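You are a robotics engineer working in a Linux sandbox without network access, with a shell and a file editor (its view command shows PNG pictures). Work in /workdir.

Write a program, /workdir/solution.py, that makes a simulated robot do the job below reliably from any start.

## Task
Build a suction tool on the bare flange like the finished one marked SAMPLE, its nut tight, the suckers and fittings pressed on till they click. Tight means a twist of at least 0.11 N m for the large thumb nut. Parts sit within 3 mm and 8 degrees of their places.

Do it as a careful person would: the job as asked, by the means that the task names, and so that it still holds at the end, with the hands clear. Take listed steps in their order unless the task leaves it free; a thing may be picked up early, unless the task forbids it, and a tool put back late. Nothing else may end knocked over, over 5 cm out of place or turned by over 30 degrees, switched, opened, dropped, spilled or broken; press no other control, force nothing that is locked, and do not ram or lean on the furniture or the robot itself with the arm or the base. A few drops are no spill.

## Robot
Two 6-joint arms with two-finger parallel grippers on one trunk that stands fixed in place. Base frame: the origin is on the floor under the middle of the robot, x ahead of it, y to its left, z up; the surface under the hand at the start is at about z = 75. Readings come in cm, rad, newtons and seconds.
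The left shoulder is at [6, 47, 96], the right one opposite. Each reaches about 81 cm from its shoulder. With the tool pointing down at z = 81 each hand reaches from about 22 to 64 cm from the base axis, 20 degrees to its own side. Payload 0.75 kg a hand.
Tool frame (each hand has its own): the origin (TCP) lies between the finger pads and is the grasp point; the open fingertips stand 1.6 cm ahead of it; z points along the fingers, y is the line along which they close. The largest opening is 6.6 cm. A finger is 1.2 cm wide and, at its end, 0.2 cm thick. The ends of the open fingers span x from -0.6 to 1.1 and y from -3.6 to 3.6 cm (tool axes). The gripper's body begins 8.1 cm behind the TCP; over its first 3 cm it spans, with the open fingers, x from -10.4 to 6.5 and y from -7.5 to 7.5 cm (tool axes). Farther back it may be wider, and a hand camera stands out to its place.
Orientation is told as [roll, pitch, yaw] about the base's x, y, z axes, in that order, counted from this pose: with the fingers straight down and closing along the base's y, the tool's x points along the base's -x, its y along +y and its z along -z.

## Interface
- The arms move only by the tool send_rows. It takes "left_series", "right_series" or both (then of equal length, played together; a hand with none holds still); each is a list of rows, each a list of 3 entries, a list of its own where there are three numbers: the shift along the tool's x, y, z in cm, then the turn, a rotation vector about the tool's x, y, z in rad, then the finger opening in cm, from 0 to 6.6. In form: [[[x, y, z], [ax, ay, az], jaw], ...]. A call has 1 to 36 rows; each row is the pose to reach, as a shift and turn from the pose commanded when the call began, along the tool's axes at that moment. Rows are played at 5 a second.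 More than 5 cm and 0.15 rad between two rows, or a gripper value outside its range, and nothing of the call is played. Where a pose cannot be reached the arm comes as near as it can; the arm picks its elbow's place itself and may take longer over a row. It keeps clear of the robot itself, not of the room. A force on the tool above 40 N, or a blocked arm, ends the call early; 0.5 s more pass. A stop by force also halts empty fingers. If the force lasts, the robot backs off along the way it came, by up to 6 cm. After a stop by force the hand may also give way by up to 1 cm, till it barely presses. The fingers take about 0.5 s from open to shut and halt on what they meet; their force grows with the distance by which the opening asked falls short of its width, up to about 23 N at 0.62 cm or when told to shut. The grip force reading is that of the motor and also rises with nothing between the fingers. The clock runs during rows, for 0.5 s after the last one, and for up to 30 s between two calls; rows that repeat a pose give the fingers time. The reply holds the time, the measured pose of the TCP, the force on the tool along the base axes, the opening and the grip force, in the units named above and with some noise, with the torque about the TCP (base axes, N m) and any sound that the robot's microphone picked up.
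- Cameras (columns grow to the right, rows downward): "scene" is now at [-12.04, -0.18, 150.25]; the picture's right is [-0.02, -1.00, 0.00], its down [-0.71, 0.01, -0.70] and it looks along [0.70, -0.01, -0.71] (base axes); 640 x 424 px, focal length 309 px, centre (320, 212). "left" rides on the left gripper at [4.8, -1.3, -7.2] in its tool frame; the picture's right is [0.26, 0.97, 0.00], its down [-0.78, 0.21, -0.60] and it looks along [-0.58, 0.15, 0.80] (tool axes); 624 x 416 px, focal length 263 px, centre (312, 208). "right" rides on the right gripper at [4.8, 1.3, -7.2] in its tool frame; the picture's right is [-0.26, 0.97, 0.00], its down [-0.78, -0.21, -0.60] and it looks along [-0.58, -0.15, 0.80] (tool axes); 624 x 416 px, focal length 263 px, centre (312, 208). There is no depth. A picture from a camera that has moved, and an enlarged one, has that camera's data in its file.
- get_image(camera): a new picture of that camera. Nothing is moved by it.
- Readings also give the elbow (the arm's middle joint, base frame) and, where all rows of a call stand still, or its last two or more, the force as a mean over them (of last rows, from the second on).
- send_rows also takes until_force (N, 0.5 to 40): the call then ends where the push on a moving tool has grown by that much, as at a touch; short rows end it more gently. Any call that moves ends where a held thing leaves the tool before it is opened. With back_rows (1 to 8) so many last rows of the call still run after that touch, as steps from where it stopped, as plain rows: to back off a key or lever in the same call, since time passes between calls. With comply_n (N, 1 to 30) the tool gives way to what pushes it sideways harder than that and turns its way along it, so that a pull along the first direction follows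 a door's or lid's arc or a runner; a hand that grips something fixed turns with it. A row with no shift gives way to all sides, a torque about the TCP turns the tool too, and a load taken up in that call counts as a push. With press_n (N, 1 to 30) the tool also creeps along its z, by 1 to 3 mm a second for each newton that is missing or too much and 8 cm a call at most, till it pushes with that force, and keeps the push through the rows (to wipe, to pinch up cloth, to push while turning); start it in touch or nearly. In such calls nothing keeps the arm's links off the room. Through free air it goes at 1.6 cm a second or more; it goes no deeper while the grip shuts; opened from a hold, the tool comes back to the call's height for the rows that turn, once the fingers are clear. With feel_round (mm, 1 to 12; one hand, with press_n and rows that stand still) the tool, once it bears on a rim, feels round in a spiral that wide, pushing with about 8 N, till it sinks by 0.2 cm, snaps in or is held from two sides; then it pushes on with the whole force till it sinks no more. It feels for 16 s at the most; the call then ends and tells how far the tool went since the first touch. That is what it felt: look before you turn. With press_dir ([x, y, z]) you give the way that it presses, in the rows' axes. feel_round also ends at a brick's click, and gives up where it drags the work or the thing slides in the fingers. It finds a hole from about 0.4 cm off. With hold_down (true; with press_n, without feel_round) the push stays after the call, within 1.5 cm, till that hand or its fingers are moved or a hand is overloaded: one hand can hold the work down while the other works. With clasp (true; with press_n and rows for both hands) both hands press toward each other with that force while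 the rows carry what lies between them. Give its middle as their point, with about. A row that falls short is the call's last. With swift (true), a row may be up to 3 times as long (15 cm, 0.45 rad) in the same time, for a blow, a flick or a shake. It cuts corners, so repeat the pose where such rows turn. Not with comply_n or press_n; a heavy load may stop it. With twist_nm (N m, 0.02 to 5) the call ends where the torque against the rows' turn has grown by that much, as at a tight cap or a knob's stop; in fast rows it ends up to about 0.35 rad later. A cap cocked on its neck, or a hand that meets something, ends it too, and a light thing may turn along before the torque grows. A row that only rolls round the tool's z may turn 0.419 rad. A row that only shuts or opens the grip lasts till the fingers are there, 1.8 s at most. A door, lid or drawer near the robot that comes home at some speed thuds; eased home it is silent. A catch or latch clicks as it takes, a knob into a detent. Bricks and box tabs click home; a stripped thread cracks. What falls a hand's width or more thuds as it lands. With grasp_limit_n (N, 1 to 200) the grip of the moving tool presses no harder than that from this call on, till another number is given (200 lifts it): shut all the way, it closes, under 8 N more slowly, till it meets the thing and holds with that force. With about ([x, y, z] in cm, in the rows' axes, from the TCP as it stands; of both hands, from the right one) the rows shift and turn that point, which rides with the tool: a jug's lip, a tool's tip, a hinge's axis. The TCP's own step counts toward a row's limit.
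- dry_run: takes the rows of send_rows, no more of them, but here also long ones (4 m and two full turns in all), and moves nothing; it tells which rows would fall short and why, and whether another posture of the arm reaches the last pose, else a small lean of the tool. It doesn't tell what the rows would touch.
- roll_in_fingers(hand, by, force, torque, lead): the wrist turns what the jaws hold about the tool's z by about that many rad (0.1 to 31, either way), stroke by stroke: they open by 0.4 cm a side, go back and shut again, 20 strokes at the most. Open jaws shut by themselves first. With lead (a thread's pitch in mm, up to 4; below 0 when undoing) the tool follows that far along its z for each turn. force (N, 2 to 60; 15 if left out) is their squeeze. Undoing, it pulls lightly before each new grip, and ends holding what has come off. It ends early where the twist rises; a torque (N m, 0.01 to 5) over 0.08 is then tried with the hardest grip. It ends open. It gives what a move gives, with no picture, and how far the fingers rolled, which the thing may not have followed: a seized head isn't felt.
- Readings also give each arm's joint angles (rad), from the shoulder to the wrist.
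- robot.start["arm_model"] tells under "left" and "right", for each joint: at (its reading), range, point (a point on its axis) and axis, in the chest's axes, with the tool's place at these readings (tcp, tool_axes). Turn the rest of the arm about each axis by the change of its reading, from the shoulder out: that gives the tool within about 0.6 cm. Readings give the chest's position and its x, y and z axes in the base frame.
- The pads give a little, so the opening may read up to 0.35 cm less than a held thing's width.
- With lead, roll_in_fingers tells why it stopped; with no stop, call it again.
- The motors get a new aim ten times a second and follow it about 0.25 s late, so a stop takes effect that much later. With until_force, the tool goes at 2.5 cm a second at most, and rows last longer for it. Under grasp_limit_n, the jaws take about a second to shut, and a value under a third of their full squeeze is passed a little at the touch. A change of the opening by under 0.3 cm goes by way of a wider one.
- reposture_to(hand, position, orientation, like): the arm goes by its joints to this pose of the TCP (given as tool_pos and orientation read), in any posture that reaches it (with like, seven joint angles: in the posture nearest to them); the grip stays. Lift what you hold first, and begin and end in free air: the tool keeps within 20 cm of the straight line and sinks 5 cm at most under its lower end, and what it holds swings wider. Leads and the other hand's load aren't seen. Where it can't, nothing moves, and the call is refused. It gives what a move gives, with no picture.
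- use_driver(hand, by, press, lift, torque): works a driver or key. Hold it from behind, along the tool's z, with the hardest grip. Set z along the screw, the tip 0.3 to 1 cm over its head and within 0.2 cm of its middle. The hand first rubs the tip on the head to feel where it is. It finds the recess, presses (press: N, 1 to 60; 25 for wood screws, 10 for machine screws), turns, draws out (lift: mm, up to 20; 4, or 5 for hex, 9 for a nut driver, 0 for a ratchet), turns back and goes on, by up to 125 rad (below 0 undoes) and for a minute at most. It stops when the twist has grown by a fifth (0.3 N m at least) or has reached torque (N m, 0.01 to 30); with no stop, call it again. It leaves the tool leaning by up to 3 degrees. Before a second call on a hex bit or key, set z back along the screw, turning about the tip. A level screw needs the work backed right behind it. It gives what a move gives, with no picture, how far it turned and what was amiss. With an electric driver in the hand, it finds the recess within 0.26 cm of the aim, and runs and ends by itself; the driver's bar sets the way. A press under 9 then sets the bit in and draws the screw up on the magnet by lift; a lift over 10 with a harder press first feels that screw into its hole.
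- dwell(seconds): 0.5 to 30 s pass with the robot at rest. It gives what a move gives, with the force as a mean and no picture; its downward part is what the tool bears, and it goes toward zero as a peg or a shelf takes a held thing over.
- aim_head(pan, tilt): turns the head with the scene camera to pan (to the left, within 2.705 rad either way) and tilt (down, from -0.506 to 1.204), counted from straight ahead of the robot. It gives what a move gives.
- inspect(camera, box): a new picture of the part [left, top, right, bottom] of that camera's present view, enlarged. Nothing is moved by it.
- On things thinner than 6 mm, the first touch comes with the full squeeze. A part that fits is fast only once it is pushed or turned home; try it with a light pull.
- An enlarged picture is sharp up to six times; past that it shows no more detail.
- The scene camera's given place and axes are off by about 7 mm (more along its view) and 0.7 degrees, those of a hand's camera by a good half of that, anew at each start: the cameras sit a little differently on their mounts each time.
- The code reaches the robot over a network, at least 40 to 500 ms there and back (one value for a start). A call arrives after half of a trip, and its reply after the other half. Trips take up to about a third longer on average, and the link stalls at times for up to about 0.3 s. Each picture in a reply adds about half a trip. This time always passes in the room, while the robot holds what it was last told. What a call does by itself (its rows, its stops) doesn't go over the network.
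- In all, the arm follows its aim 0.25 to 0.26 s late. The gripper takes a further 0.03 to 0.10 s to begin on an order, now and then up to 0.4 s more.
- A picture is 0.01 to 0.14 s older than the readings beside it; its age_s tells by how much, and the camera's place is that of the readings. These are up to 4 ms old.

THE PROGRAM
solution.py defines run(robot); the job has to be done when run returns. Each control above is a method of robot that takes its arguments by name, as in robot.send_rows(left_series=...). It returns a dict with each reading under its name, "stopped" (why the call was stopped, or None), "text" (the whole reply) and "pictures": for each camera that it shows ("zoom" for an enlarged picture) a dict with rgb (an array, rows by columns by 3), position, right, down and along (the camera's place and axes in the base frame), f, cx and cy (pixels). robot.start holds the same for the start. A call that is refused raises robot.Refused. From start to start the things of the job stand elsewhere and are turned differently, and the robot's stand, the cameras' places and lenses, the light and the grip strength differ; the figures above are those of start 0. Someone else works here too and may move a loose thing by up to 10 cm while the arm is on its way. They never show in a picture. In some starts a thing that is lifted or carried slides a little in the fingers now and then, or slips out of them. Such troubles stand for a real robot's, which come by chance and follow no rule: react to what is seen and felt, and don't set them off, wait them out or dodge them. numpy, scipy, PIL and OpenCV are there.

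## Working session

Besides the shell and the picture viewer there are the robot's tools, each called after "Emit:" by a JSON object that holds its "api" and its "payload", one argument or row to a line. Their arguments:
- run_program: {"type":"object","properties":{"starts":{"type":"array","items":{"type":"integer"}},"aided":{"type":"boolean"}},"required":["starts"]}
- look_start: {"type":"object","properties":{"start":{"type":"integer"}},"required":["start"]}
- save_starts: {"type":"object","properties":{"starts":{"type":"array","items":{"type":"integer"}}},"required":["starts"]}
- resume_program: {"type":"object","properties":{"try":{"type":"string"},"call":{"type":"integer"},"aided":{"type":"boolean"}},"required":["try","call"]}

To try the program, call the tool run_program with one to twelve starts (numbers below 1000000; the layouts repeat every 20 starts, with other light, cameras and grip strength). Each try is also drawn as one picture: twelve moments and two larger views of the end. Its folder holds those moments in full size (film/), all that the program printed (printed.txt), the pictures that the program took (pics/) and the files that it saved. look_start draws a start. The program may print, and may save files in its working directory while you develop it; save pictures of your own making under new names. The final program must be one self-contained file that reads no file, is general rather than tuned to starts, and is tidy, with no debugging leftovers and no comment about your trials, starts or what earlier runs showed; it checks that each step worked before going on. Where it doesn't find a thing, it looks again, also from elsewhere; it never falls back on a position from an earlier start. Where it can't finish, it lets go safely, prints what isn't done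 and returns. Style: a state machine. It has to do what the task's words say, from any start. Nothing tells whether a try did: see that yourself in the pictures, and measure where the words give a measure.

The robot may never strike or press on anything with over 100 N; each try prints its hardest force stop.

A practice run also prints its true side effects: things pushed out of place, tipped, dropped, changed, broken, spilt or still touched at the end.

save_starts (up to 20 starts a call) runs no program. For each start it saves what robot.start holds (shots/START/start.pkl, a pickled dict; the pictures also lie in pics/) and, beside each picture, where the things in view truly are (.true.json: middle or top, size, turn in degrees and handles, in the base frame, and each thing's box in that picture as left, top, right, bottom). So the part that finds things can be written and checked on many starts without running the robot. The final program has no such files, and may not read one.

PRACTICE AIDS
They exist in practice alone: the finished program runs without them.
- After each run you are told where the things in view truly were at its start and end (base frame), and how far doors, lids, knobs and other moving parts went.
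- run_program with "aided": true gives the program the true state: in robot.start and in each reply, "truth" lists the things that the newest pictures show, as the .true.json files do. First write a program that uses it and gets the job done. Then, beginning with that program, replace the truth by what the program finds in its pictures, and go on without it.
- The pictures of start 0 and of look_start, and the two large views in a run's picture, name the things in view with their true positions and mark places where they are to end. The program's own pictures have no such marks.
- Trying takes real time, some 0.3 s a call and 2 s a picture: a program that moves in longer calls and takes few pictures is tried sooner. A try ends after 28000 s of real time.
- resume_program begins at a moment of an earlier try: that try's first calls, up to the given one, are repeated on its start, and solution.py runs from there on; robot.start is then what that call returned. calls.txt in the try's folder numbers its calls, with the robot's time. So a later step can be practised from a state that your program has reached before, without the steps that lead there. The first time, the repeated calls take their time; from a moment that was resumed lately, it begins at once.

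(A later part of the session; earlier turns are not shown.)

```bash
cd /workdir && cat src/a_geometry.py src/e_hand.py
```

```text
"""Builds the suction tool on the bare flange.

The parts are found by colour in the head camera and measured by fitting the edges of their
shapes in the hand cameras. Each arm first calibrates itself on its own fingers and on the
flange. A state machine then fetches, seats and checks one part after the other.
Lengths are in cm, angles in rad, poses are 4 x 4 matrices.
"""
from collections import Counter
from contextlib import suppress
from dataclasses import dataclass, replace
from enum import Enum, auto
from functools import cached_property, lru_cache

import cv2
import numpy as np
from scipy.optimize import least_squares, linear_sum_assignment
from scipy.spatial import ConvexHull
from scipy.spatial.transform import Rotation

BENCH = 75.0
UP = np.array([0.0, 0.0, 1.0])


# ---------------------------------------------------------------- geometry

def pose(position=(0, 0, 0), axes=None):
    out = np.eye(4)
    out[:3, 3] = position
    if axes is not None:
        out[:3, :3] = axes
    return out


def rot(vector):
    return cv2.Rodrigues(np.array(vector, float))[0]


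def rotvec(axes):
    return Rotation.from_matrix(axes).as_rotvec()


def inv(frame):
    return pose(-frame[:3, :3].T @ frame[:3, 3], frame[:3, :3].T)


def rigid(frame):
    """The nearest pose without stretch or shear."""
    return pose(frame[:3, 3], rot(rotvec(frame[:3, :3])))


def apply(frame, points):
    return np.asarray(points, float) @ frame[:3, :3].T + frame[:3, 3]


def apply_each(frames, points):
    return points @ frames[:, :3, :3].transpose(0, 2, 1) + frames[:, None, :3, 3]


def norm(vectors):
    return np.linalg.norm(vectors, axis=-1)


def unit(vectors):
    return vectors / np.maximum(norm(vectors), 1e-12)[..., None]


def wrap(angle):
    return (angle + np.pi) % (2 * np.pi) - np.pi


def bearing(vector):
    return np.arctan2(vector[1], vector[0])


def level(angle):
    """The horizontal unit vector with this bearing."""
    return np.array([np.cos(angle), np.sin(angle), 0.0])


def shifted(frame, by):
    return pose(frame[:3, 3] + by, frame[:3, :3])


def on_bench(position, yaw=0.0):
    return pose([position[0], position[1], BENCH], rot(yaw * UP))


def levelled(frame):
    return on_bench(frame[:3, 3], bearing(frame[:3, 0]))


def motion(six):
    """The pose for a shift and a rotation vector."""
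    return pose(six[:3], rot(six[3:6]))


def between(start, end, stride, turn):
    """Even steps from one pose to another, none longer than stride and turn."""
    change = inv(start) @ end
    six = np.r_[change[:3, 3], rotvec(change[:3, :3])]
    count = int(max(norm(six[:3]) / stride, norm(six[3:]) / turn)) + 1
    return [start @ motion(six * (index + 1) / count) for index in range(count)]


def spin(frame):
    """How far a frame is turned about its z axis."""
    return np.arctan2(frame[1, 0] - frame[0, 1], frame[0, 0] + frame[1, 1])


def tilt(frame):
    return np.arccos(np.clip(frame[2, 2], -1, 1))


def ramp(values, low, high):
    return np.clip((values - low) / (high - low), 0, 1)


def rectangle(half_x, half_y):
    return np.array([[half_x, half_y], [-half_x, half_y], [-half_x, -half_y], [half_x, -half_y]])


def polygon(radius, corners, at=(0, 0)):
    angles = np.arange(corners) * 2 * np.pi / corners
    return radius * np.c_[np.cos(angles), np.sin(angles)] + at


def grid(half_x, half_y, spacing):
    """Points all over a rectangle."""
    axes = [np.linspace(-half, half, int(2 * half / spacing) + 2) for half in (half_x, half_y)]
    return np.stack(np.meshgrid(*axes, 0), -1).reshape(-1, 3)


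def lifted(outline, z):
    return np.c_[outline, np.full(len(outline), z)]


# ---------------------------------------------------------------- the arms

OPEN = 6.6
PICK_SPARE, RELEASE_SPARE = 1.8, 1.1  # how much wider than a part the fingers open


class Setback(Exception):
    """Something did not go as planned."""


def zoom_box(whole, points, margin):
    """The part of a camera's whole view, in its proportions, that holds these points."""
    pixels = whole.project(points)
    scale = whole.focal / norm(points - whole.eye).mean()
    low, high = (pixels.min(0) - margin * scale).clip(0, whole.size), (pixels.max(0) + margin * scale).clip(0, whole.size)
    half = whole.size / 2 * np.clip(((high - low) / whole.size).max(), max(1 / 6, scale / 45), 0.98)
    middle = np.clip((low + high) / 2, half, whole.size - half)
    return np.rint(np.r_[middle - half, middle + half]).astype(int).tolist()


class Hand:
    """One arm: its true pose from the readings, and moves that allow for its soft joints."""

    FRICTION = np.array([3.7, 13, 0, 7.5, 0.8, 1.6, 4.9]) / 1000         # how far a moving joint trails
    GIVE = 1 / np.array([43, 200, np.inf, 227, 35, 37, 10]) / 100        # rad per N cm
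    WRIST = 20.0                                                         # from the wrist's centre to the TCP
    SETTLE = 0.1                                                         # how far it sinks on after a move down
    ROLL = 2.8                                                           # how far the tool rolls either way
    LENGTH, REACH = 60.6, 59.2                                           # shoulder to wrist: straight, and as used

    def __init__(self, robot, side):
        start = robot.start
        self.robot, self.side = robot, side
        self.model = start["arm_model"][side]
        self.tool = rigid(pose(self.model["tcp"], np.array(self.model["tool_axes"]).T))
        self.chest = pose(start["chest position"], np.array(start["chest axes"]).T)
        self.calibrated = False
        self.zero = np.zeros(7)    # what the joints' readings lack
        self.origin = np.zeros(3)  # the shift from the arm's own frame to that of the head camera
        self.sense = np.zeros(7)   # the way that each joint moved last
        self.bias = np.zeros(7)    # how far each joint trails beyond what is known
        self.load = 0.0
        self.jaw = OPEN
        self.clicked = False       # whether the part in hand was heard to click home
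        self.read(start)
        self.given_mount = inv(self.reading) @ Picture.given_frame(start["pictures"][side])
        self.mount = self.given_mount
        self.restart_command()

    # kinematics

    def forward(self, joints):
        """The tool pose and the Jacobian at these joint angles."""
        frame, axes, points = self.chest, [], []
        for axis, point, turn in zip(unit(np.array(self.model["axis"])), self.model["point"],
                                     joints - self.model["at"]):
            axes.append(frame[:3, :3] @ axis)
            points.append(apply(frame, point))
            turned = rot(axis * turn)
            frame = frame @ pose(point - turned @ point, turned)
        frame = frame @ self.tool
        return frame, np.hstack([np.cross(axes, frame[:3, 3] - points), axes]).T

    def solve(self, goal, near=None):
        """The joint angles for a tool pose, near the given or the present ones."""
        joints = np.array(self.joints if near is None else near)
        joints[6] += spin(inv(self.forward(joints)[0]) @ goal)
        weights = np.array([1, 1, 1, 20, 20, 20])
        for _ in range(40):
            frame, jacobian = self.forward(joints)
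            miss = weights * np.r_[goal[:3, 3] - frame[:3, 3], rotvec(goal[:3, :3] @ frame[:3, :3].T)]
            if norm(miss) < 1e-3:
                break
            jacobian = weights[:, None] * jacobian
            change = np.linalg.solve(jacobian.T @ jacobian + 0.3 * np.eye(7), jacobian.T @ miss)
            joints += change * min(1, 0.4 / abs(change).max())
            joints[3] = max(joints[3], 0.25)
        return np.r_[joints[:6], wrap(joints[6])]

    def correction(self, joints, zero):
        """Takes a pose as it is read to the true one, given the joints' zero errors."""
        return self.forward(joints + zero)[0] @ inv(self.forward(joints)[0])

    def shift_origin(self, by):
        self.origin = self.origin + by
        self.chest, self.reading, self.command = (shifted(f, by) for f in (self.chest, self.reading, self.command))

    @property
    def frame(self):
        return self.correction(self.joints, self.zero) @ self.reading

    @property
    def shoulder(self):
        return apply(self.chest, self.model["point"][1])

    @property
    def rolled(self):
        return self.joints[6] * np.sign(self.tool[:3, 2] @ self.model["axis"][6])

    def toward(self, point):
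        return bearing(point - self.shoulder)

    def strain(self, tools):
        """How awkward these tool poses are for the arm; infinite where it cannot take them."""
        fingers, closing = tools[..., :3, 2], tools[..., :3, 1]
        out = tools[..., :3, 3] - self.WRIST * fingers - self.shoulder
        stretch, out = norm(out), unit(out)
        bend = np.arccos(np.clip(stretch / self.LENGTH, 0, 1))
        forearm = out * np.cos(bend)[..., None] - unit(UP - out * out[..., 2:]) * np.sin(bend)[..., None]
        hinge = unit(np.cross(forearm, fingers))
        swing, flex, roll, lean = (np.arccos((one * other).sum(-1).clip(-1, 1)) for one, other in (
            (unit(np.cross(UP, out)), hinge), (forearm, fingers), (hinge, closing), (-UP, fingers)))
        possible = ((stretch < self.REACH - 0.4) & (np.arcsin(out[..., 2]) + bend > 0.22) & (swing < 1.3)
                    & (flex > 0.35) & (flex < 2.05) & (roll < self.ROLL) & (lean < 0.9))
        return np.where(possible, 1.5 * ramp(stretch, 55, 59) ** 2 + (lean / 0.45) ** 2 + (roll / 4) ** 2, np.inf)

    def within_reach(self, goal):
        """The goal, leaning about the fingertips as far as the arm's length asks."""
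        tip = apply(goal, FINGERTIP)
        for lean in np.arange(0, 0.9, 0.01):
            leaning = tool_at(tip, rot(-lean * level(self.toward(tip) + np.pi / 2)) @ goal[:3, :3])
            if norm(apply(leaning, -self.WRIST * UP) - self.shoulder) < self.REACH:
                return leaning
        raise Setback("a pose lies out of reach")

    # readings and pictures

    def read(self, reply):
        turn = Rotation.from_euler("xyz", reply[f"{self.side}_orientation"]).as_matrix()
        self.reading = pose(reply[f"{self.side}_tool_pos"] + self.origin, turn @ tool_axes(0))
        self.joints = np.array(reply[f"{self.side}_joint angles"], float)
        self.opening = reply[f"{self.side}_gripper_width"]
        self.push = reply[f"{self.side}_force"][2]
        self.twist = reply[f"{self.side}_wrist_torque"][2]
        heard = str(reply.get("heard"))
        if "snap" in heard or "pop" in heard:
            self.clicked = heard.rfind("snap") > heard.rfind("pop")

    def look(self, points=None, margin=0.5):
        """A picture from the hand's camera, enlarged about the given points."""
        if points is None:
            reply = self.robot.get_image(camera=self.side)
        else:
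            whole = Picture(self.robot.start["pictures"][self.side], self.frame @ self.mount)
            reply = self.robot.inspect(camera=self.side, box=zoom_box(whole, points, margin))
        shot = reply["pictures"][self.side if points is None else "zoom"]
        self.reading = shifted(Picture.given_frame(shot), self.origin) @ inv(self.given_mount)
        frame = self.frame
        return Picture(shot, frame @ self.mount, [(finger_shape(round(self.opening, 2)), frame)])

    # moves

    def lead(self, joints, push=0.0):
        """How far the command has to lie ahead of these joints to bear the arm's weight and to push down."""
        lever = -self.forward(joints)[1][2]
        upper, fore = lever[1] - lever[3], lever[3] - lever[5]
        sag = np.r_[0, 0.71 * upper + 0.17 * fore, 0, 0.32 * fore, 0.37 * lever[4:]] / 1000
        return self.bias - sag + self.FRICTION * self.sense + self.GIVE * lever * (push - self.load)

    def restart_command(self):
        """Takes the commanded pose from the readings, after the robot has changed it by itself."""
        joints = self.solve(self.reading)
        self.sense, self.bias = np.zeros(7), np.zeros(7)
        self.command = self.forward(joints + self.lead(joints, self.push + self.load))[0]

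    def play(self, commands, jaws=None, **options):
        """Sends commanded poses as rows. True if they were all played in full."""
        jaws = [self.jaw] * len(commands) if jaws is None else jaws
        for first in range(0, len(commands), 36):
            rows = []
            for command, jaw in zip(commands[first:first + 36], jaws[first:]):
                change = inv(self.command) @ command
                rows.append([change[:3, 3].tolist(), rotvec(change[:3, :3]).tolist(), float(np.clip(jaw, 0, OPEN))])
            reply = self.robot.send_rows(**{f"{self.side}_series": rows}, **options)
            self.command, self.jaw = command, jaw
            self.read(reply)
            if reply["stopped"] or "out of reach" in reply["text"]:
                self.restart_command()
                if reply["stopped"]:
                    raise Setback(reply["stopped"])
                return False
        return True

    def follow(self, goals, push=None, rest=1, **options):
        """Leads the tool through true poses: in free air, or in touch and bearing down with this push."""
        joints, commands = self.solve(self.reading), [self.command]
        for goal in goals:
            before, joints = joints, self.solve(goal, joints) - self.zero
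            self.sense = np.clip(self.sense + (joints - before) / 0.004, -1, 1)
            commands += between(commands[-1], self.forward(joints + self.lead(joints, push or 0))[0], 4.9, 0.148)
        if self.play(commands[1:] + commands[-1:] * rest, **options) and push is None:
            self.note_bias()

    def note_bias(self):
        joints = self.solve(self.reading)
        self.bias = self.bias + 0.3 * wrap(self.solve(self.command) - joints - self.lead(joints))

    def path(self, start, goal, stride):
        """Poses on the straight way to the goal, with the wrist turning the way that it can."""
        first, last = self.solve(start), self.solve(goal)
        turns = [self.forward(first + share * (last - first))[0][:3, :3] for share in np.linspace(0, 1, 7)]
        turn = 6 * max(norm(rotvec(one.T @ other)) for one, other in zip(turns, turns[1:]))
        here, there = apply(start, FINGERTIP), apply(goal, FINGERTIP)
        count = int(max(norm(there - here) / stride, turn / 0.135)) + 1
        return [self.within_reach(tool_at(here + share * (there - here),
                                          self.forward(first + share * (last - first))[0][:3, :3]))
                for share in np.arange(1, count + 1) / count]

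    def move(self, *corners, stride=3.0, **options):
        goals = [self.frame]
        for corner in corners:
            goals += goals[-1:] + self.path(goals[-1], self.within_reach(corner), stride)
        self.follow(goals[2:], **options)

    def rise(self, by, stride=1.0, **options):
        self.move(shifted(self.frame, by * UP), stride=stride, **options)

    def relax(self, push=0.0):
        """Takes the strain out of the arm where it stands, but for this push."""
        joints = self.solve(self.reading)
        self.sense = np.zeros(7)
        self.play(between(self.command, self.forward(joints + self.lead(joints, push))[0], 0.8, 0.1))

    def swung(self, point, by, turn=0.0):
        """The command that shifts a point riding with the tool sideways by the wrist, which has little friction."""
        joints = self.solve(self.command)
        frame, jacobian = self.forward(self.joints + self.zero)
        sweep = jacobian[:3, 4:] + np.cross(jacobian[3:, 4:].T, point - frame[:3, 3]).T
        change = np.linalg.solve(np.vstack([sweep[:2], jacobian[5, 4:]]), [by[0], by[1], turn])
        joints[4:] += change / max(1, abs(change).max() / 0.07)
        return self.forward(joints)[0]

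    def line_up(self, point, goal, tolerance, touching=False):
        """Nudges the tool till, seen from above, it stands to this point as it would at the goal."""
        for _ in range(3):
            off = self.frame @ inv(goal)
            here, turn = apply(off, point), -spin(off)
            if norm((point - here)[:2]) < tolerance and abs(turn) < 0.02:
                return
            if self.play([self.swung(here, 0.75 * (point - here), turn)] * 2) and not touching:
                self.note_bias()

    def wiggle(self, point, target, radius, turn):
        """Leads a point round a small circle twice while drawing it toward the target, and rocks the tool by turn."""
        pull = (2.5 * (target - point)).clip(-0.4, 0.4)
        self.play([self.swung(point, pull + radius * level(angle), turn * np.sin(1.5 * angle))
                   for angle in np.arange(16) * np.pi / 4] + [self.command])

    def roll_to(self, angle):
        """Rolls the tool about its z to this angle from the middle of the wrist's range, easing off at the end."""
        by = angle - self.rolled
        turns = np.linspace(0, by, int(abs(by) / 0.41) + 2)[1:]
        turns = np.r_[turns[:-1], by - np.array([0.3, 0.06, 0]) * turns[0]]
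        self.play([self.command @ pose(axes=rot(turn * UP)) for turn in turns])

    def mean_twist(self):
        twists = []
        for _ in range(3):
            self.play([self.command])
            twists.append(self.twist)
        return np.mean(twists)

    def wrist_friction(self):
        """The twist that is read when the empty hand rolls on."""
        twists = []
        for angle in 0.1 * np.arange(4) - self.ROLL:
            self.roll_to(angle)
            twists.append(self.mean_twist())
        return np.mean(twists[1:])

    def set_jaw(self, *openings):
        self.play([self.command] * len(openings), openings)

    def holds(self, kind):
        return max(kind.width - 0.9, 0.3) < self.opening < kind.width + 0.4

    def grip(self, kind):
        self.set_jaw(*(kind.width + np.array([0.8, 0.4, 0.0, -0.4])), 0, 0)
        if not self.holds(kind):
            raise Setback(f"the fingers have missed the {kind.name}")
        self.load = kind.weight

    def let_go(self, opening):
        self.load = 0.0
        self.relax()
        self.set_jaw(*np.linspace(self.opening, opening, 3), opening)


def calibrate_camera(hand):
    """Finds where the camera sits on the hand, from the fingers in its picture."""
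    picture, fingers, edges = hand.look(), finger_shape(hand.opening), Shape()
    picture.blockers, edges.points, edges.tangents = [], fingers.points, fingers.tangents
    found = fit([picture], edges, hand.frame, [0.4] * 3 + [0.003] * 3, hand.frame)
    return found.share, inv(found.frame) @ picture.frame


def calibrate_joints(hand, sightings, flange):
    """The joints' zero errors, the camera's remaining offset and the flange's pose that explain the sightings."""
    def unpack(values):
        return np.insert(values[:6], 2, 0), motion(values[6:12]), on_bench(values[12:14], values[14])

    def misses(values):
        zero, offset, frame = unpack(values)
        out = [values[:12] / ([0.017, 0.012, 0.012, 0.04, 0.04, 0.05] + [0.04] * 3 + [0.003] * 3)]
        for joints, reading, seen in sightings:
            miss = inv(frame) @ hand.correction(joints, zero) @ reading @ offset @ hand.mount @ seen
            out += [miss[:3, 3] / 0.05, rotvec(miss[:3, :3]) / 0.003]
        return np.concatenate(out)

    best = least_squares(misses, np.r_[np.zeros(12), flange[:2, 3], bearing(flange[:3, 0])])
    if abs(best.fun).max() > 6:
        raise Setback("the views of the flange disagree")
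    return unpack(best.x)
```

```bash
cd /workdir && cat src/f_planning.py
```

```text
# ---------------------------------------------------------------- planning

class Relief:
    """How high things stand over each cell of the bench, grown sideways by several margins."""

    MARGINS = (0.0, 0.2, 0.4, 0.8, 1.6)

    def __init__(self, bodies=(), heights=None):
        if heights is None:
            heights = np.zeros((round((FAR - NEAR) / CELL), round(2 * SIDE / CELL)), np.float32)
        solids = [apply(frame, corners) for shape, frame in bodies for corners in shape.solids]
        for corners in sorted(solids, key=lambda corners: corners[:, 2].max()):
            cv2.fillConvexPoly(heights, cv2.convexHull(self.cells(corners)), corners[:, 2].max() - BENCH)
        self.layers = np.dstack([cv2.dilate(heights, disc(margin / CELL)) for margin in self.MARGINS])
        self.layers[self.layers == 0] = -np.inf

    @staticmethod
    def cells(points):
        return np.int32(([SIDE, FAR] - points[..., 1::-1]) / CELL)

    def overlap(self, points):
        """For each set of points and each margin, how far the points would have to rise to be clear."""
        cells = self.cells(points).clip(0, np.array(self.layers.shape[1::-1]) - 1)
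        return (self.layers[cells[..., 1], cells[..., 0]] - np.float32(points[..., 2:] - BENCH)).max(-2)

    def crowding(self, points, costs, steep=0.0):
        """For each set of points, the cost of the narrowest margin that it breaks; more beside something steep."""
        overlap = self.overlap(points)
        return np.where(overlap > -0.5 * np.array(self.MARGINS), costs * (1 + steep * (overlap > 1)), 0).max(-1)


class Bench:
    """What is known about the things on the bench, and how far the tool is built."""

    SEARCH_ORDER = (BLACK_ARM, WHITE_ARM, COLLAR, SUCKER, HOSE_FITTING, SILENCER, NUT)
    ROBOT = (ROBOT_DECK, pose([0.8, 0, 0.8]))  # with the distance that the arms keep from it

    def __init__(self):
        self.flange, self.sample, self.loose = None, None, []
        self.done, self.tight = [], False
        self.clutter = Relief()
        self.flange_was = None  # its pose before the last survey
        self.mirages = []       # parts that a closer look did not bear out

    @property
    def next_steps(self):
        left = [step for step in STEPS if step not in self.done]
        return [step for step in left if step.kind is left[0].kind]

    @property
    def missing(self):
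        """The kind of thing that is needed next but hasn't been found."""
        if self.flange is None:
            return FLANGE
        return next((step.kind for step in self.next_steps if not self.parts(step.kind)), None)

    def parts(self, kind):
        return [thing for thing in self.loose if thing.kind is kind]

    def bodies(self, without=None):
        things = [thing for thing in (self.flange, *self.loose) if thing not in (None, without)]
        return [(thing.shape, thing.frame) for thing in things] + [(SAMPLE, self.sample)] * (self.sample is not None)

    def relief(self, without=None):
        return Relief(self.bodies(without) + [self.ROBOT])

    def take_stock(self, survey):
        """Looks in the survey for whatever isn't known yet."""
        for body in self.bodies():
            survey.note(*body)
        if self.sample is None:
            self.sample = survey.find_sample()
        if self.flange is None:
            self.flange = survey.find_flange(self.flange_kind, assembly(self.done, self.tight), self.flange_was)
        for kind in self.SEARCH_ORDER:
            missing = sum(step.kind is kind and step not in self.done for step in STEPS) - len(self.parts(kind))
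            if missing > 0:
                self.loose += survey.find_parts(kind, missing, [one.middle for one in self.mirages if one.kind is kind])

    @property
    def flange_kind(self):
        return FLANGE_WITH_NUT if self.tight else FLANGE

    def rebuild(self):
        self.flange.kind, self.flange.shape = self.flange_kind, assembly(self.done, self.tight)

    def free_spots(self, thing, work_place, count):
        """Poses with room for the thing and the fingers, far apart and as near to both arms as can be."""
        room = grid(*thing.shape.corners[:, :2].max(0) + ([1.6, 1.6] if thing.kind.round else [0.8, 1.8]), 1.5)
        spots = grid(13, 24, 1.0) + [39, 0, BENCH]
        relief = Relief(self.bodies(thing) + [(assembly(STEPS), work_place), self.ROBOT])
        for yaw in [0] if thing.kind.round else np.arange(8) * np.pi / 8:
            points = spots[:, None] + room @ rot(-yaw * UP)
            costs = (relief.crowding(points, (np.inf, 4, 3, 2, 1)) + self.clutter.crowding(points, (30, 4, 3, 2, 1))
                     + 0.4 * norm(spots[:, :2] - [33, 0]))
            for _ in range(count):
                if np.isfinite(costs.min()):
                    spot = spots[costs.argmin()]
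                    costs[norm(spots - spot) < 6] = np.inf
                    yield on_bench(spot, yaw)

    def work_place(self, hands, hemmed):
        """Where to build: upright under both hands, and away from parts that the flange now hems in.

        Gives the flange's pose there (None to leave it where it is) and the parts that are in the way.
        """
        here = levelled(self.flange.frame)
        frames = np.array([here] + [on_bench(spot, bearing(here[:3, 0]) + turn) for turn in (0, 0.4, -0.4)
                                    for spot in np.mgrid[28:49:1.0, -14:15:1.0].reshape(2, -1).T])
        moving = np.arange(len(frames)) > 0
        near, far = np.sort([norm(frames[:, :2, 3] - hand.shoulder[:2]) for hand in hands], 0)
        plate = apply_each(frames, grid(*PLATE[0], 1.8))
        costs = (100 * (near > np.where(moving, 56.0, 57.3)) + np.interp(far, [53, 58, 61, 72], [0, 1.5, 8, 14])
                 + 7 * ramp(frames[:, 0, 3], 35, 25) ** 2
                 + moving * ((12 if self.done else 2.5) + 0.03 * norm(frames[:, :3, 3] - here[:3, 3])
                             + norm(frames[:, :3, 0] - here[:3, 0]) + self.clutter.crowding(plate, (30, 9, 6, 3, 1))))
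        pins = np.array([(rot(drift * UP) @ step.seat[:3, 3])[:2] for step in STEPS if step.carrier for drift in (0, -0.3)])
        blocking = []
        for thing in self.loose:
            points = apply_each(np.linalg.inv(frames), apply(thing.frame, np.vstack(thing.shape.points)[::7]))[..., :2]
            gap = norm((abs(points) - PLATE[0]).clip(min=0)).min(1)
            blocks = moving & (gap < 1.3)
            if thing.kind in (NUT, SUCKER, WHITE_ARM):
                blocks |= norm(points[:, :, None] - pins).min((1, 2)) < np.where(moving, 3.2, 2.3)
            blocking.append(blocks)
            costs += np.where(blocks, 4, 0.4 * moving * ramp(gap, 2.5, 1.3)) + 60 * (thing in hemmed) * ramp(gap, 5, 3)
        best = costs.argmin()
        return frames[best] if best else None, [thing for thing, blocks in zip(self.loose, blocking) if blocks[best]]


@dataclass
class Transfer:
    """How a thing gets from one pose to another."""

    cost: float
    thing: Thing
    hand: Hand
    grasp: np.ndarray   # the tool in the thing's frame
    start: np.ndarray
    end: np.ndarray
    step: Step = None   # the step that it does, unless it only puts the thing down


class Planner:
    """Chooses the hand and the grasp for one thing. A thing that is held keeps those of its transfer."""

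    DETOUR = 6.0  # the cost of putting the thing down and picking it up again

    def __init__(self, bench, hands, thing, holding=None):
        self.bench, self.thing, self.kind = bench, thing, thing.kind
        self.hands = [holding.hand] if holding else hands
        self.grasps = holding.grasp[None] if holding else self.kind.grasps
        self.relief = bench.relief(thing)
        self.at_start = np.zeros((1, 1, 1)) if holding else self.costs(thing.frame, PICK_SPARE)

    def costs(self, frame, spare, facing=None):
        """What it costs to hold the thing at this frame, by hand, symmetry and grasp."""
        tools = frame @ self.kind.symmetries[:, None] @ self.grasps
        costs = np.array([hand.strain(tools) for hand in self.hands]) + (tools[..., 2, 1] / 0.15) ** 2
        costs[:, abs(tools[..., 2, 1]) > 0.4] = np.inf
        usable = np.isfinite(costs).any(0)
        points = apply_each(tools[usable], gripper_points(self.kind.width + spare))
        lowest = points[..., 2].min(1, initial=np.inf) - apply(frame, self.thing.shape.corners)[:, 2].min()
        costs[:, usable] += (self.relief.crowding(points, (np.inf, 7, 3.5, 1.0, 0.2), steep=2)
                             + self.bench.clutter.crowding(points, (5, 3, 2, 1, 0.3)) + 20 * ramp(lowest, 0.15, -0.3))
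        if facing is not None:
            off_middle = norm(apply_each(self.grasps, FINGERTIP[None])[:, 0, :2])
            costs += 0.1 * tools[..., :2, 0] @ (facing - frame[:3, 3])[:2] + 20 * ramp(off_middle, 0.7, 4)
        return costs

    def link(self, at_start, start, at_end, end, step=None):
        total = at_start.min(1) + at_end.min(1)
        hand, grasp = np.unravel_index(total.argmin(), total.shape)
        first, last = (self.kind.symmetries[costs[hand, :, grasp].argmin()] for costs in (at_start, at_end))
        return Transfer(total.min(), self.thing, self.hands[hand], self.grasps[grasp], start @ first, end @ last, step)

    def to_frame(self, frame):
        return self.link(self.at_start, self.thing.frame, self.costs(frame, RELEASE_SPARE), frame)

    def in_place(self, step):
        """Takes hold of a part that is already on its way into its seat."""
        costs = self.costs(self.thing.frame, PICK_SPARE, self.bench.flange.position).clip(max=1e3)
        return self.link(costs, self.thing.frame, costs, self.thing.frame, step)

    def to_tip_back(self):
        """A stroke of the shut fingers against the raised edge of a fallen cross arm, from the side of its pins."""
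        middle, pins = levelled(self.thing.frame), level(bearing(self.thing.frame[:3, 2]))
        start, end = (shifted(middle, 1.2 * UP + aside * pins) for aside in (3.0, -1.2))
        return self.link(self.costs(start, -self.kind.width), start, self.costs(end, -self.kind.width), end)

    def to_seat(self, step, flange, start=None):
        seat = flange @ step.seat
        origin = (self.at_start, self.thing.frame) if start is None else (self.costs(start, PICK_SPARE), start)
        return self.link(*origin, self.costs(seat, RELEASE_SPARE, flange[:3, 3]), seat, step)

    def to_free_spot(self, hands, flange):
        """Puts the thing where it is out of the way and easy to take to its seat, standing if that can be."""
        step = next(step for step in STEPS if step.kind is self.kind and step not in self.bench.done)
        onward, options = Planner(self.bench, hands, self.thing), []
        for spot in self.bench.free_spots(self.thing, flange, 4):
            frames = [spot]
            if tilt(self.thing.frame) > 0.5:
                frames += [self.kind.resting(spot[:3, 3], yaw, ON_SIDE) for yaw in np.arange(6) * np.pi / 3]
            for frame in frames:
                options.append(self.to_frame(frame))
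                options[-1].cost += self.DETOUR + min(onward.to_seat(step, flange, frame).cost, 30 + 10 * tilt(frame))
        if not options:
            raise Setback(f"there is no room for the {self.kind.name}")
        return min(options, key=lambda transfer: transfer.cost)
```

```bash
cd /workdir && cat src/g_job.py
```

```text
# ---------------------------------------------------------------- the job

SEEN = 0.4            # the share of its edges that a thing has to show
SEATED_SPREAD = (0.1, 0.1, 0.15, 0.03, 0.03, 1e-4)
ENTERED = 0.22        # how deep a part has to be to have found its hole or pin
TIGHT = 0.11          # the least twist on the nut, in N m
BUMP = 22             # the force, in N, that ends a move through what should be free air
PATIENCE = 120        # how many states one step may take


class State(Enum):
    SURVEY = auto()
    SEARCH = auto()
    CALIBRATE = auto()
    PLAN = auto()
    EXAMINE = auto()
    PICK = auto()
    PUT_DOWN = auto()
    TIP_BACK = auto()
    SEAT = auto()
    PRESS = auto()
    CHECK = auto()
    TIGHTEN = auto()
    INSPECT = auto()
    RECOVER = auto()
    FINISH = auto()
    END = auto()


class Job:
    """The state machine. Each state is the method of that name, and gives the next state."""

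    def __init__(self, robot):
        self.robot = robot
        self.hands = [Hand(robot, side) for side in ("left", "right")]
        self.hand = self.hands[0]  # the one at work
        self.bench = Bench()
        self.transfer = None
        self.holding = False
        self.picked_at = None
        self.pending = None  # the step whose part is on the flange but not known to be home
        self.setbacks = 0  # since the last pick

    def run(self, state=State.SURVEY):
        spent = Counter()
        while state is not State.END:
            stage = len(self.bench.done) + self.bench.tight
            spent[stage] += 1
            if spent[stage] > PATIENCE:
                state = State.FINISH
            try:
                state = getattr(self, state.name.lower())()
            except (Setback, self.robot.Refused) as trouble:
                print(f"{state.name}: {trouble}")
                self.setbacks += 1
                spent[stage] += 5
                state = State.RECOVER

    # states

    def survey(self):
        for hand in self.hands:
            self.withdraw(hand)
        self.robot.aim_head(pan=0, tilt=0.95)
        whole = Picture(self.robot.get_image(camera="scene")["pictures"]["scene"])
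        boxes = [zoom_box(whole, lifted(rectangle(15, 18) + [x, y], BENCH), 1) for x in (30, 55) for y in (30, 0, -30)]
        survey = Survey([Picture(self.robot.inspect(camera="scene", box=box)["pictures"]["zoom"]) for box in boxes])
        bench = self.bench
        if bench.flange:
            bench.flange, bench.flange_was = None, bench.flange.frame
        if not self.holding:
            bench.sample, bench.loose = None, []
        bench.take_stock(survey)
        if not self.holding:
            bench.clutter = Relief(heights=survey.clutter())
            for thing in bench.loose:
                thing.doubtful |= self.setbacks > 0 and self.transfer is not None and thing.kind is self.transfer.thing.kind
        return State.PLAN

    def search(self):
        """Looks with the hands' cameras for what the head camera has missed."""
        for hand in self.hands:
            self.take_turn(hand)
            side = np.sign(hand.shoulder[1])
            for x, y, heading in ((30, 8, -0.3), (44, 14, -0.4), (36, 26, 0.3), (46, 16, -2.6)):
                self.travel(hand, pose([x, side * y, 96], tool_axes(side * heading, -0.1)), OPEN)
                self.bench.take_stock(Survey([hand.look()]))
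                if not self.bench.missing:
                    return State.PLAN
        raise Setback(f"the {self.bench.missing.name} is nowhere to be seen")

    def calibrate(self):
        hand = self.take_turn(next(hand for hand in self.hands if not hand.calibrated))
        flange = Thing(FLANGE, self.bench.flange.shape, self.bench.flange.frame)
        outward, sightings, mounts = hand.toward(flange.position), [], []
        for turn, lean, height, back in ((0, 0, 15, 3), (0.9, 0, 12, 0), (0, 0.45, 12, 10), (-0.9, 0, 12, 0), (0, 0, 11.5, 2)):
            place = flange.position + height * UP - back * level(outward + turn) - 2 * level(outward)
            self.travel(hand, pose(place, tool_axes(outward + turn, lean)), OPEN, rest=2)
            if len(mounts) < 2:
                mounts.append(calibrate_camera(hand))
                hand.mount = max(mounts, key=lambda mount: mount[0])[1]
            picture = hand.look(flange.corners, 1 if sightings else 2)
            found = fit([picture], flange.shape, flange.frame, [1.2, 1.2, 0.6, 0.05, 0.05, 0.07],
                        pose(flange.position + 2 * UP))
            if found.share < SEEN:
                raise Setback("the flange is not where it was seen")
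            sightings.append((hand.joints, hand.reading, inv(picture.frame) @ found.frame))
            hand.zero, offset, flange.frame = calibrate_joints(hand, sightings, flange.frame)
        hand.mount, hand.calibrated = offset @ hand.mount, True
        hand.shift_origin(self.bench.flange.position * [1, 1, 0] - flange.position * [1, 1, 0])
        return State.PLAN

    def plan(self):
        bench = self.bench
        if self.pending and bench.flange:
            return State.CHECK
        if bench.missing:
            return State.SEARCH
        if not all(hand.calibrated for hand in self.hands):
            return State.CALIBRATE
        if NUT_ON in bench.done and not bench.tight:
            return State.TIGHTEN
        if not bench.next_steps:
            return State.INSPECT
        fallen = [thing for thing in bench.loose if not thing.kind.round and tilt(thing.frame) > 1]
        if self.holding:
            transfer = self.plan_for_held()
        elif fallen:
            transfer = Planner(bench, self.hands, fallen[0]).to_tip_back()
        else:
            transfer = self.plan_work_place() or self.plan_step()
        if transfer.thing.doubtful:
            self.transfer = transfer
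            return State.EXAMINE
        if not np.isfinite(transfer.cost):
            raise Setback(f"no hand can move the {transfer.thing.kind.name}")
        self.transfer = transfer
        if not self.holding:
            return State.TIP_BACK if fallen else State.PICK
        return State.SEAT if transfer.step else State.PUT_DOWN

    def examine(self):
        """Looks at a part from two sides, to see whether it is there and how it lies."""
        thing, options = self.transfer.thing, []
        self.take_turn(self.nearest_hand(thing))
        pictures = [self.look_at(thing, 2.5) for _ in self.views_of(thing.middle, 4, 2)]
        for frames, turn in thing.kind.ways_to_rest(thing.middle, bearing(thing.frame[:3, 0])):
            for frame in frames:
                first = fit(pictures[:1], thing.shape, frame, [0.7, 0.7, 0.06, 0.004, 0.004, turn])
                second = fit(pictures[1:], thing.shape, first.frame, [0.2, 0.2, 0.06, 0.004, 0.004, turn / 3])
                options.append(((first.matched + second.matched) / max(first.seen + second.seen, 60), second.frame))
        share, frame = max(options, key=lambda option: option[0])
        if share < SEEN:
            self.bench.mirages.append(thing)
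            return State.SURVEY
        thing.frame, thing.doubtful = frame, False
        return State.PLAN

    def pick(self):
        transfer, thing = self.transfer, self.transfer.thing
        hand = self.take_turn(transfer.hand)
        thing.frame = transfer.start
        self.travel(hand, shifted(thing.frame @ transfer.grasp, 5 * UP), thing.kind.width + PICK_SPARE)
        self.sight(thing, 0.7)
        hand.move(shifted(thing.frame @ transfer.grasp, 2.2 * UP), stride=1.5, until_force=BUMP)
        self.sight(thing, 0.15)
        goal = shifted(thing.frame @ transfer.grasp, hand.SETTLE * UP)
        hand.move(shifted(goal, 0.6 * UP), stride=0.8, until_force=BUMP)
        hand.move(goal, stride=0.4)
        hand.line_up(apply(goal, FINGERTIP), goal, 0.15)
        held = inv(hand.frame) @ thing.frame
        transfer.grasp = inv(shifted(held, apply(held, thing.kind.grip * UP) * [0, -1, 0]))
        hand.grip(thing.kind)
        self.holding, self.picked_at, self.setbacks, hand.clicked = True, thing.frame, 0, False
        if self.pending:
            return State.SEAT
        hand.rise(1.8, stride=0.6)
        self.sight_held()
        return State.PLAN

    def put_down(self):
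        thing = self.transfer.thing
        self.travel(self.hand, self.goal(1.5))
        with suppress(Setback):
            self.sight_held()
        self.hand.move(self.goal(0.7), stride=1)
        self.hand.move(self.goal(-0.45), stride=0.25, push=0)
        if self.height > 0.6:
            raise Setback(f"something lies under the {thing.kind.name}")
        self.release()
        thing.doubtful = tilt(thing.frame) > 0.5
        if not thing.doubtful:
            self.sight(thing, 0.3)
        return State.PLAN

    def tip_back(self):
        transfer, thing = self.transfer, self.transfer.thing
        hand, planned = self.take_turn(transfer.hand), thing.frame
        self.travel(hand, shifted(transfer.start @ transfer.grasp, 4 * UP), OPEN)
        self.sight(thing, 0.7)
        start, end = (thing.frame @ inv(planned) @ frame @ transfer.grasp for frame in (transfer.start, transfer.end))
        hand.set_jaw(0.2)
        hand.move(shifted(start, 2 * UP), start, stride=0.5, until_force=BUMP)
        hand.move(end, stride=0.4, until_force=BUMP)
        hand.rise(3)
        return State.SURVEY

    def seat(self):
        step = self.transfer.step
        if not self.pending:
            self.travel(self.hand, self.goal(step.gates[0] + 2.5))
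        self.sight_seat(0.6)
        for gate in step.gates:
            if self.height > gate - ENTERED and not any(self.enter(gate) for _ in range(4)):
                raise Setback(f"the {step.kind.name} does not find its way on")
        return State.PRESS

    def press(self):
        step = self.pending = self.transfer.step
        self.push_home()
        if step.clicks and not (self.hand.clicked or self.holds_fast()):
            self.pending = None
            raise Setback(f"the {step.kind.name} does not click home")
        self.release()
        return self.completed() if step.clicks else State.CHECK

    def check(self):
        """Sees where on the flange the last part has come to rest, and takes it again unless it is home."""
        step, flange, frame = self.pending, self.bench.flange, None
        for found in (self.find_on_flange(step) for _ in self.views_of_flange()):
            if found.share > SEEN:
                frame = found.frame
                if step.clicks:
                    break
                if step.is_seated(inv(flange.frame) @ frame):
                    return self.completed()
        if frame is None:
            self.pending = None
            return State.SURVEY
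        self.transfer = Planner(self.bench, self.hands, Thing(step.kind, step.kind.shape, frame)).in_place(step)
        return State.PICK

    def tighten(self):
        hand, flange = self.take_turn(self.nearest_hand(self.bench.flange)), self.bench.flange
        opening = NUT.width + 2

        def over_stud(height):
            axes = tool_axes(hand.toward(flange.position) + hand.ROLL)
            return tool_at(apply(flange.frame, height * UP), axes, FINGERTIP * [0.45, 0, 1])

        self.travel(hand, over_stud(STUD_TOP + 3), opening)
        self.sight(flange, 0.6)
        hand.move(over_stud(STUD_TOP + 1), stride=1)
        friction, margin = hand.wrist_friction(), 0.05
        for _ in range(16):
            hand.roll_to(-hand.ROLL)
            self.sight(flange, 0.25)
            height = self.nut_height()
            goal = over_stud(height + 0.55)
            hand.move(goal, stride=0.4)
            hand.line_up(apply(goal, FINGERTIP), goal, 0.12)
            hand.grip(NUT)
            seated = self.run_nut_down(height - NUT_HOME[2, 3], friction)
            twist = self.nip_nut(friction, TIGHT + margin) if seated else 0.0
            hand.let_go(opening)
            if twist > TIGHT + margin:
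                hand.rise(3.5, push=0)
                self.bench.tight = True
                self.bench.rebuild()
                self.sight(flange, 0.6)
                return State.PLAN
            if twist > TIGHT:
                margin *= 0.75
        raise Setback("the nut does not get tight")

    def inspect(self):
        """Looks the finished tool over, and takes up again any step whose part isn't there."""
        self.take_turn(self.nearest_hand(self.bench.flange))
        unseen = [step for step in self.bench.done if step.clicks]
        for _ in self.views_of_flange():
            picture = self.sight(self.bench.flange, 0.4)
            unseen = [step for step in unseen if self.fit_on_flange(picture, step, SEATED_SPREAD).share < SEEN]
            if not unseen:
                return State.FINISH
        self.bench.done = [step for step in self.bench.done if step not in unseen]
        raise Setback(f"the {unseen[0].name} is not to be seen")

    def recover(self):
        hand = self.hand
        if self.holding and (self.pending or not hand.holds(self.transfer.thing.kind)):
            self.release()
        elif not self.holding and hand.jaw == 0:
            hand.let_go(hand.opening + RELEASE_SPARE)
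        if self.setbacks > 2:
            self.pending = None
        hand.rise(2, stride=0.5)
        return State.PLAN if self.holding and self.transfer.thing is self.bench.flange else State.SURVEY

    def finish(self):
        for _ in range(3):
            with suppress(Setback, self.robot.Refused):
                if self.holding:
                    self.transfer = self.plan_put_down()
                    self.put_down()
                for hand in self.hands:
                    self.withdraw(hand)
        left = [step.name for step in STEPS if step not in self.bench.done] + ["nut tightened"] * (not self.bench.tight)
        print("Not done: " + ", ".join(left) if left else "The suction tool is built.")
        return State.END

    # planning

    def completed(self):
        self.bench.done.append(self.pending)
        self.bench.rebuild()
        self.pending = None
        return State.PLAN

    def nearest_hand(self, thing):
        return min(self.hands, key=lambda hand: norm(thing.position - hand.shoulder))

    def plan_work_place(self):
        """The next transfer that readies the work place, if one is needed."""
        bench = self.bench
        hemmed = [thing for thing in bench.parts(bench.next_steps[0].kind) if norm(thing.position - bench.flange.position) < 10
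                  and Planner(bench, self.hands, thing).at_start.min() > 1.5 * Planner.DETOUR]
        if bench.tight and not hemmed:
            return None
        place, blockers = bench.work_place(self.hands, hemmed)
        if blockers:
            keep_free = self.bench.flange.frame if place is None else place
            return Planner(self.bench, self.hands, blockers[0]).to_free_spot(self.hands, keep_free)
        return None if place is None else Planner(self.bench, self.hands, self.bench.flange).to_frame(place)

    def plan_step(self):
        """Pairs the next parts with their seats and begins with the hardest pair."""
        steps, flange = self.bench.next_steps, self.bench.flange.frame
        planners = [Planner(self.bench, self.hands, thing) for thing in self.bench.parts(steps[0].kind)]
        transfers = [[planner.to_seat(step, flange) for step in steps] for planner in planners]
        costs = np.array([[min(transfer.cost, 30) for transfer in row] for row in transfers])
        row, column = max(zip(*linear_sum_assignment(costs)), key=lambda pair: costs[pair])
        options = [transfers[row][column]]
        if options[0].cost > 1.5 * Planner.DETOUR:
            options.append(planners[row].to_free_spot(self.hands, flange))
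        return min(options, key=lambda transfer: transfer.cost)

    def plan_for_held(self):
        """Goes on with the grasp as it has turned out; after trouble, puts the thing down for a new grasp."""
        transfer, flange = self.transfer, self.bench.flange.frame
        planner = Planner(self.bench, self.hands, transfer.thing, transfer)
        onward = planner.to_seat(transfer.step, flange) if transfer.step else planner.to_frame(transfer.end)
        return onward if np.isfinite(onward.cost) and self.setbacks < (2 if transfer.step else 1) else self.plan_put_down()

    def plan_put_down(self):
        """Takes the held thing to a free spot, or else back to where it came from."""
        planner = Planner(self.bench, self.hands, self.transfer.thing, self.transfer)
        if self.bench.flange not in (None, planner.thing):
            transfer = planner.to_free_spot(self.hands, self.bench.flange.frame)
            if np.isfinite(transfer.cost):
                return transfer
        return planner.to_frame(self.picked_at)

    # moving

    def travel(self, hand, goal, opening=None, rest=1):
        """Takes the hand and its load over everything on the way, and as far down to the goal as is clear."""
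        load = self.transfer.thing if self.holding and hand is self.transfer.hand else None
        points = gripper_points(max(hand.opening, opening or 0))
        if load:
            points = np.vstack([points, apply(inv(self.transfer.grasp), np.vstack(load.shape.points))])
        elif opening:
            hand.jaw = opening
        way = np.array([hand.frame] + hand.path(hand.frame, hand.within_reach(goal), 2.0))
        overlaps = [relief.overlap(apply_each(way, points)) for relief in (self.bench.relief(load), self.bench.clutter)]
        clear = way[:, 2, 3] + np.maximum(*overlaps)[:, -1] + 1.8
        hand.move(*(shifted(frame, max(height - frame[2, 3], 0) * UP)
                    for frame, height in ((way[0], clear.max()), (goal, clear.max()), (goal, clear[-1]))), rest=rest)

    def withdraw(self, hand):
        side = np.sign(hand.shoulder[1])
        if self.holding and hand is self.transfer.hand:
            self.travel(hand, pose([36, 24 * side, BENCH + 8], tool_axes(0)))
            self.transfer.thing.frame = self.held_frame
        elif norm(hand.frame[:3, 3] - [30, 42 * side, 104]) > 4:
            self.travel(hand, pose([30, 42 * side, 104], tool_axes(0)), rest=0)

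    def take_turn(self, hand):
        self.withdraw(next(other for other in self.hands if other is not hand))
        self.hand = hand
        return hand

    @property
    def held_frame(self):
        return self.transfer.hand.frame @ inv(self.transfer.grasp)

    @property
    def height(self):
        """How far the held thing is above the end of its transfer."""
        return self.held_frame[2, 3] - self.transfer.end[2, 3]

    def goal(self, height):
        return shifted(self.transfer.end @ self.transfer.grasp, height * UP)

    def enter(self, gate):
        """Lines the held part up over a hole or a pin and eases it on."""
        hand = self.hand
        hand.move(self.goal(gate + 0.5), stride=1)
        self.sight_seat(0.12)
        hand.line_up(self.transfer.end[:3, 3] + gate * UP, self.goal(gate), 0.09)
        hand.rise(gate - 0.45 - self.height, stride=0.25, push=0)
        for push, radius in ((1.5, 0.2), (2.5, 0.35), (3.5, 0.5)):
            if self.has_entered(gate):
                return True
            hand.rise(-0.05, push=push)
            if self.height > gate - ENTERED:
                self.wiggle(radius)
        return self.has_entered(gate)

    def has_entered(self, gate):
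        if self.height < gate - ENTERED:
            self.sight_seat(0.15)
        return self.hand.clicked or self.height < gate - ENTERED

    def wiggle(self, radius, above=0.0):
        """Rubs round with the held part, drawing the point so far above its foot over the seat."""
        turn = 0 if self.transfer.thing.kind.round else 0.15 * radius
        self.hand.wiggle(apply(self.held_frame, above * UP), apply(self.transfer.end, above * UP), radius, turn)

    def push_home(self):
        """Pushes harder step by step, keeping the held end of the part over its seat."""
        hand, step = self.hand, self.transfer.step
        top = step.kind.grip + 0.6
        for push in (3, 7, 9, 12, 15) if step.clicks else (0, 2, 4, 7):
            if step.clicks and not hand.clicked:
                hand.line_up(apply(self.transfer.end, (self.height + top) * UP), self.goal(self.height), 0.12, True)
            if not hand.clicked:
                hand.rise(-self.height - 0.1, stride=0.3, push=push, rest=3)
            if hand.clicked:
                return
            self.sight_seat(0.15)
            if step.clicks and self.fingers_bear():
                self.grip_higher()
            elif self.height > 0.12:
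                self.wiggle(0.2, top)
            elif push > 10 or not step.clicks:
                return

    def holds_fast(self):
        """A light pull, under which a part that has clicked home tips the flange instead of leaving its seat."""
        self.hand.relax()
        before = self.hand.frame
        self.hand.rise(0.3, stride=0.15, push=-2.5, rest=2)
        self.sight_seat(0.15, tipped=True)
        if self.height > 0.25:
            return False
        self.hand.move(before, stride=0.15, push=2)
        self.sight_seat(0.15, tipped=True)
        return True

    def fingers_bear(self):
        """Whether the fingertips are down on the work."""
        fingers = apply(self.hand.frame, gripper_points(self.hand.opening))
        return self.bench.relief(self.transfer.thing).overlap(fingers)[0] > -0.15

    def grip_higher(self):
        """Takes a part that stands in its seat anew, so that the fingertips cannot bear on the work."""
        hand, thing = self.hand, self.transfer.thing
        thing.frame = self.held_frame
        hand.let_go(thing.kind.width + 0.6)
        hand.rise(0.3)
        hand.grip(thing.kind)
        self.transfer.grasp = inv(thing.frame) @ hand.frame

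    def release(self):
        thing = self.transfer.thing
        thing.frame = self.held_frame
        self.hand.let_go(thing.kind.width + RELEASE_SPARE)
        self.holding, self.pending = False, self.transfer.step
        if self.pending and thing in self.bench.loose:
            self.bench.loose.remove(thing)
        self.hand.rise(3, stride=0.8)

    def run_nut_down(self, gap, friction):
        """One stroke, which feels for the seat when the gap is small. True if the twist has begun to rise."""
        hand, near = self.hand, gap < 2.5 * PITCH
        hand.relax(push=5)
        while hand.rolled < hand.ROLL - 0.1:
            hand.roll_to(min(hand.rolled + 0.35, hand.ROLL) if near else hand.ROLL)
            if near and hand.twist - friction > 0.8 * TIGHT and hand.mean_twist() - friction > 0.85 * TIGHT:
                return True
        return False

    def nip_nut(self, friction, enough):
        """Turns on in small steps, pressing the flange to the bench. Gives the greatest twist on the nut."""
        hand, twists = self.hand, [0.0, 0.0]
        hand.relax(push=8)
        while len(twists) < 9 and max(twists[:-1]) < enough and hand.rolled < hand.ROLL + 0.1:
            hand.roll_to(hand.rolled + 0.11)
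            twists.append(hand.mean_twist() - friction)
        return max(twists)

    # looking

    def look_at(self, thing, margin):
        picture = self.hand.look(thing.corners, margin)
        if self.holding:
            self.transfer.thing.frame = self.held_frame
        picture.blockers += [body for body in self.bench.bodies(thing) if norm(body[1][:3, 3] - thing.position) < 14]
        return picture

    def sight(self, thing, spread, tipped=False):
        """Measures a thing on the bench anew, whose place is known to within spread."""
        picture = self.look_at(thing, 0.3 + 2.5 * spread)
        standing = thing.kind.round and abs(thing.frame[2, 2]) > 0.9
        turn = 1e-4 if standing else 0.4 * spread if thing.kind.round else 0.02 + 0.1 * spread
        rise, lean = (0.3, 0.05) if tipped else (0.15, 0.01) if thing is self.bench.flange else (0.06, 0.004)
        for shift, turn in ((spread, turn), (0.8, 4 * turn)):
            found = fit([picture], thing.shape, thing.frame, [shift, shift, rise, lean, lean, turn])
            if found.share > SEEN and norm(found.frame[:3, 3] - thing.position) < 2.5:
                thing.frame = found.frame
                return picture
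        raise Setback(f"the {thing.kind.name} is not where it was seen")

    def sight_held(self):
        """Measures how the thing sits in the fingers."""
        thing, hand = self.transfer.thing, self.hand
        if not hand.holds(thing.kind):
            raise Setback(f"the {thing.kind.name} is no longer in the fingers")
        thing.frame = self.held_frame
        picture = hand.look(thing.corners, 0.8)
        pivot, fits = pose(apply(hand.frame, FINGERTIP - thing.kind.depth * UP), thing.frame[:3, :3]), []
        for slide, swing in ((0.15, 0.06), (0.5, 0.2), (0.6, 0.6)):
            spread = [slide, 0.08, slide, 0.03, swing, 1e-4 if thing.kind.round else 0.03]
            fits.append(fit([picture], thing.shape, self.held_frame, spread, pivot))
            found = max(fits, key=lambda one: one.share)
            if found.share > 0.65:
                break
        if found.share < SEEN:
            raise Setback(f"the {thing.kind.name} cannot be made out in the fingers")
        self.transfer.grasp = inv(found.frame) @ hand.frame

    def sight_seat(self, spread, tipped=False):
        """Measures both the held part and its seat."""
        transfer, step, flange = self.transfer, self.transfer.step, self.bench.flange
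        self.sight_held()
        picture = self.sight(flange, spread, tipped)
        seat = flange.frame @ step.seat
        if step.carrier:
            carrier = self.fit_on_flange(picture, step.carrier, [0.04, 0.04, 0.04, 0.01, 0.01, 0.03])
            if carrier.share > SEEN:
                seat = carrier.frame @ inv(step.carrier.seat) @ step.seat
        transfer.end = min(seat @ step.kind.symmetries, key=lambda end: abs(spin(inv(end) @ transfer.end)))

    def fit_on_flange(self, picture, step, spread, height=0.0):
        flange = self.bench.flange
        others = assembly([other for other in self.bench.done if other is not step], self.bench.tight)
        picture.blockers.append((others, flange.frame))
        found = fit([picture], step.kind.shape, shifted(flange.frame @ step.seat, height * UP), spread)
        picture.blockers.pop()
        return found

    def views_of(self, place, height, back):
        """Takes the hand to two views of a place, one after the other."""
        for turn in (0.8, -0.8):
            heading = self.hand.toward(place) + turn
            self.travel(self.hand, tool_at(place + height * UP - back * level(heading), tool_axes(heading)), OPEN)
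            yield

    def views_of_flange(self):
        place = self.bench.flange.position
        if norm((self.hand.frame[:3, 3] - place)[:2]) < 8:
            yield
        yield from self.views_of(place, 11.5, 5)

    def find_on_flange(self, step):
        """The best fit of this step's part at its seat or on the way there."""
        picture = self.sight(self.bench.flange, 0.4)
        spread = [0.1, 0.1, 0.25, 0.04, 0.04, 1e-4 if step.kind.round else 0.05]
        fits = [self.fit_on_flange(picture, step, spread, height) for height in (0, step.gates[-1])]
        return max(fits, key=lambda one: one.share)

    def nut_height(self):
        flange = self.bench.flange
        picture = self.hand.look(apply(flange.frame @ NUT_ON.seat, NUT.shape.corners), 1.5)
        found = self.fit_on_flange(picture, NUT_ON, [0.02, 0.02, 0.35, 0.005, 0.005, 1e-4], -0.45)
        if found.share < SEEN:
            raise Setback("the nut cannot be made out on the stud")
        return np.clip((inv(flange.frame) @ found.frame)[2, 3], NUT_HOME[2, 3], NUT_ON.seat[2, 3])


def run(robot):
    Job(robot).run()
```

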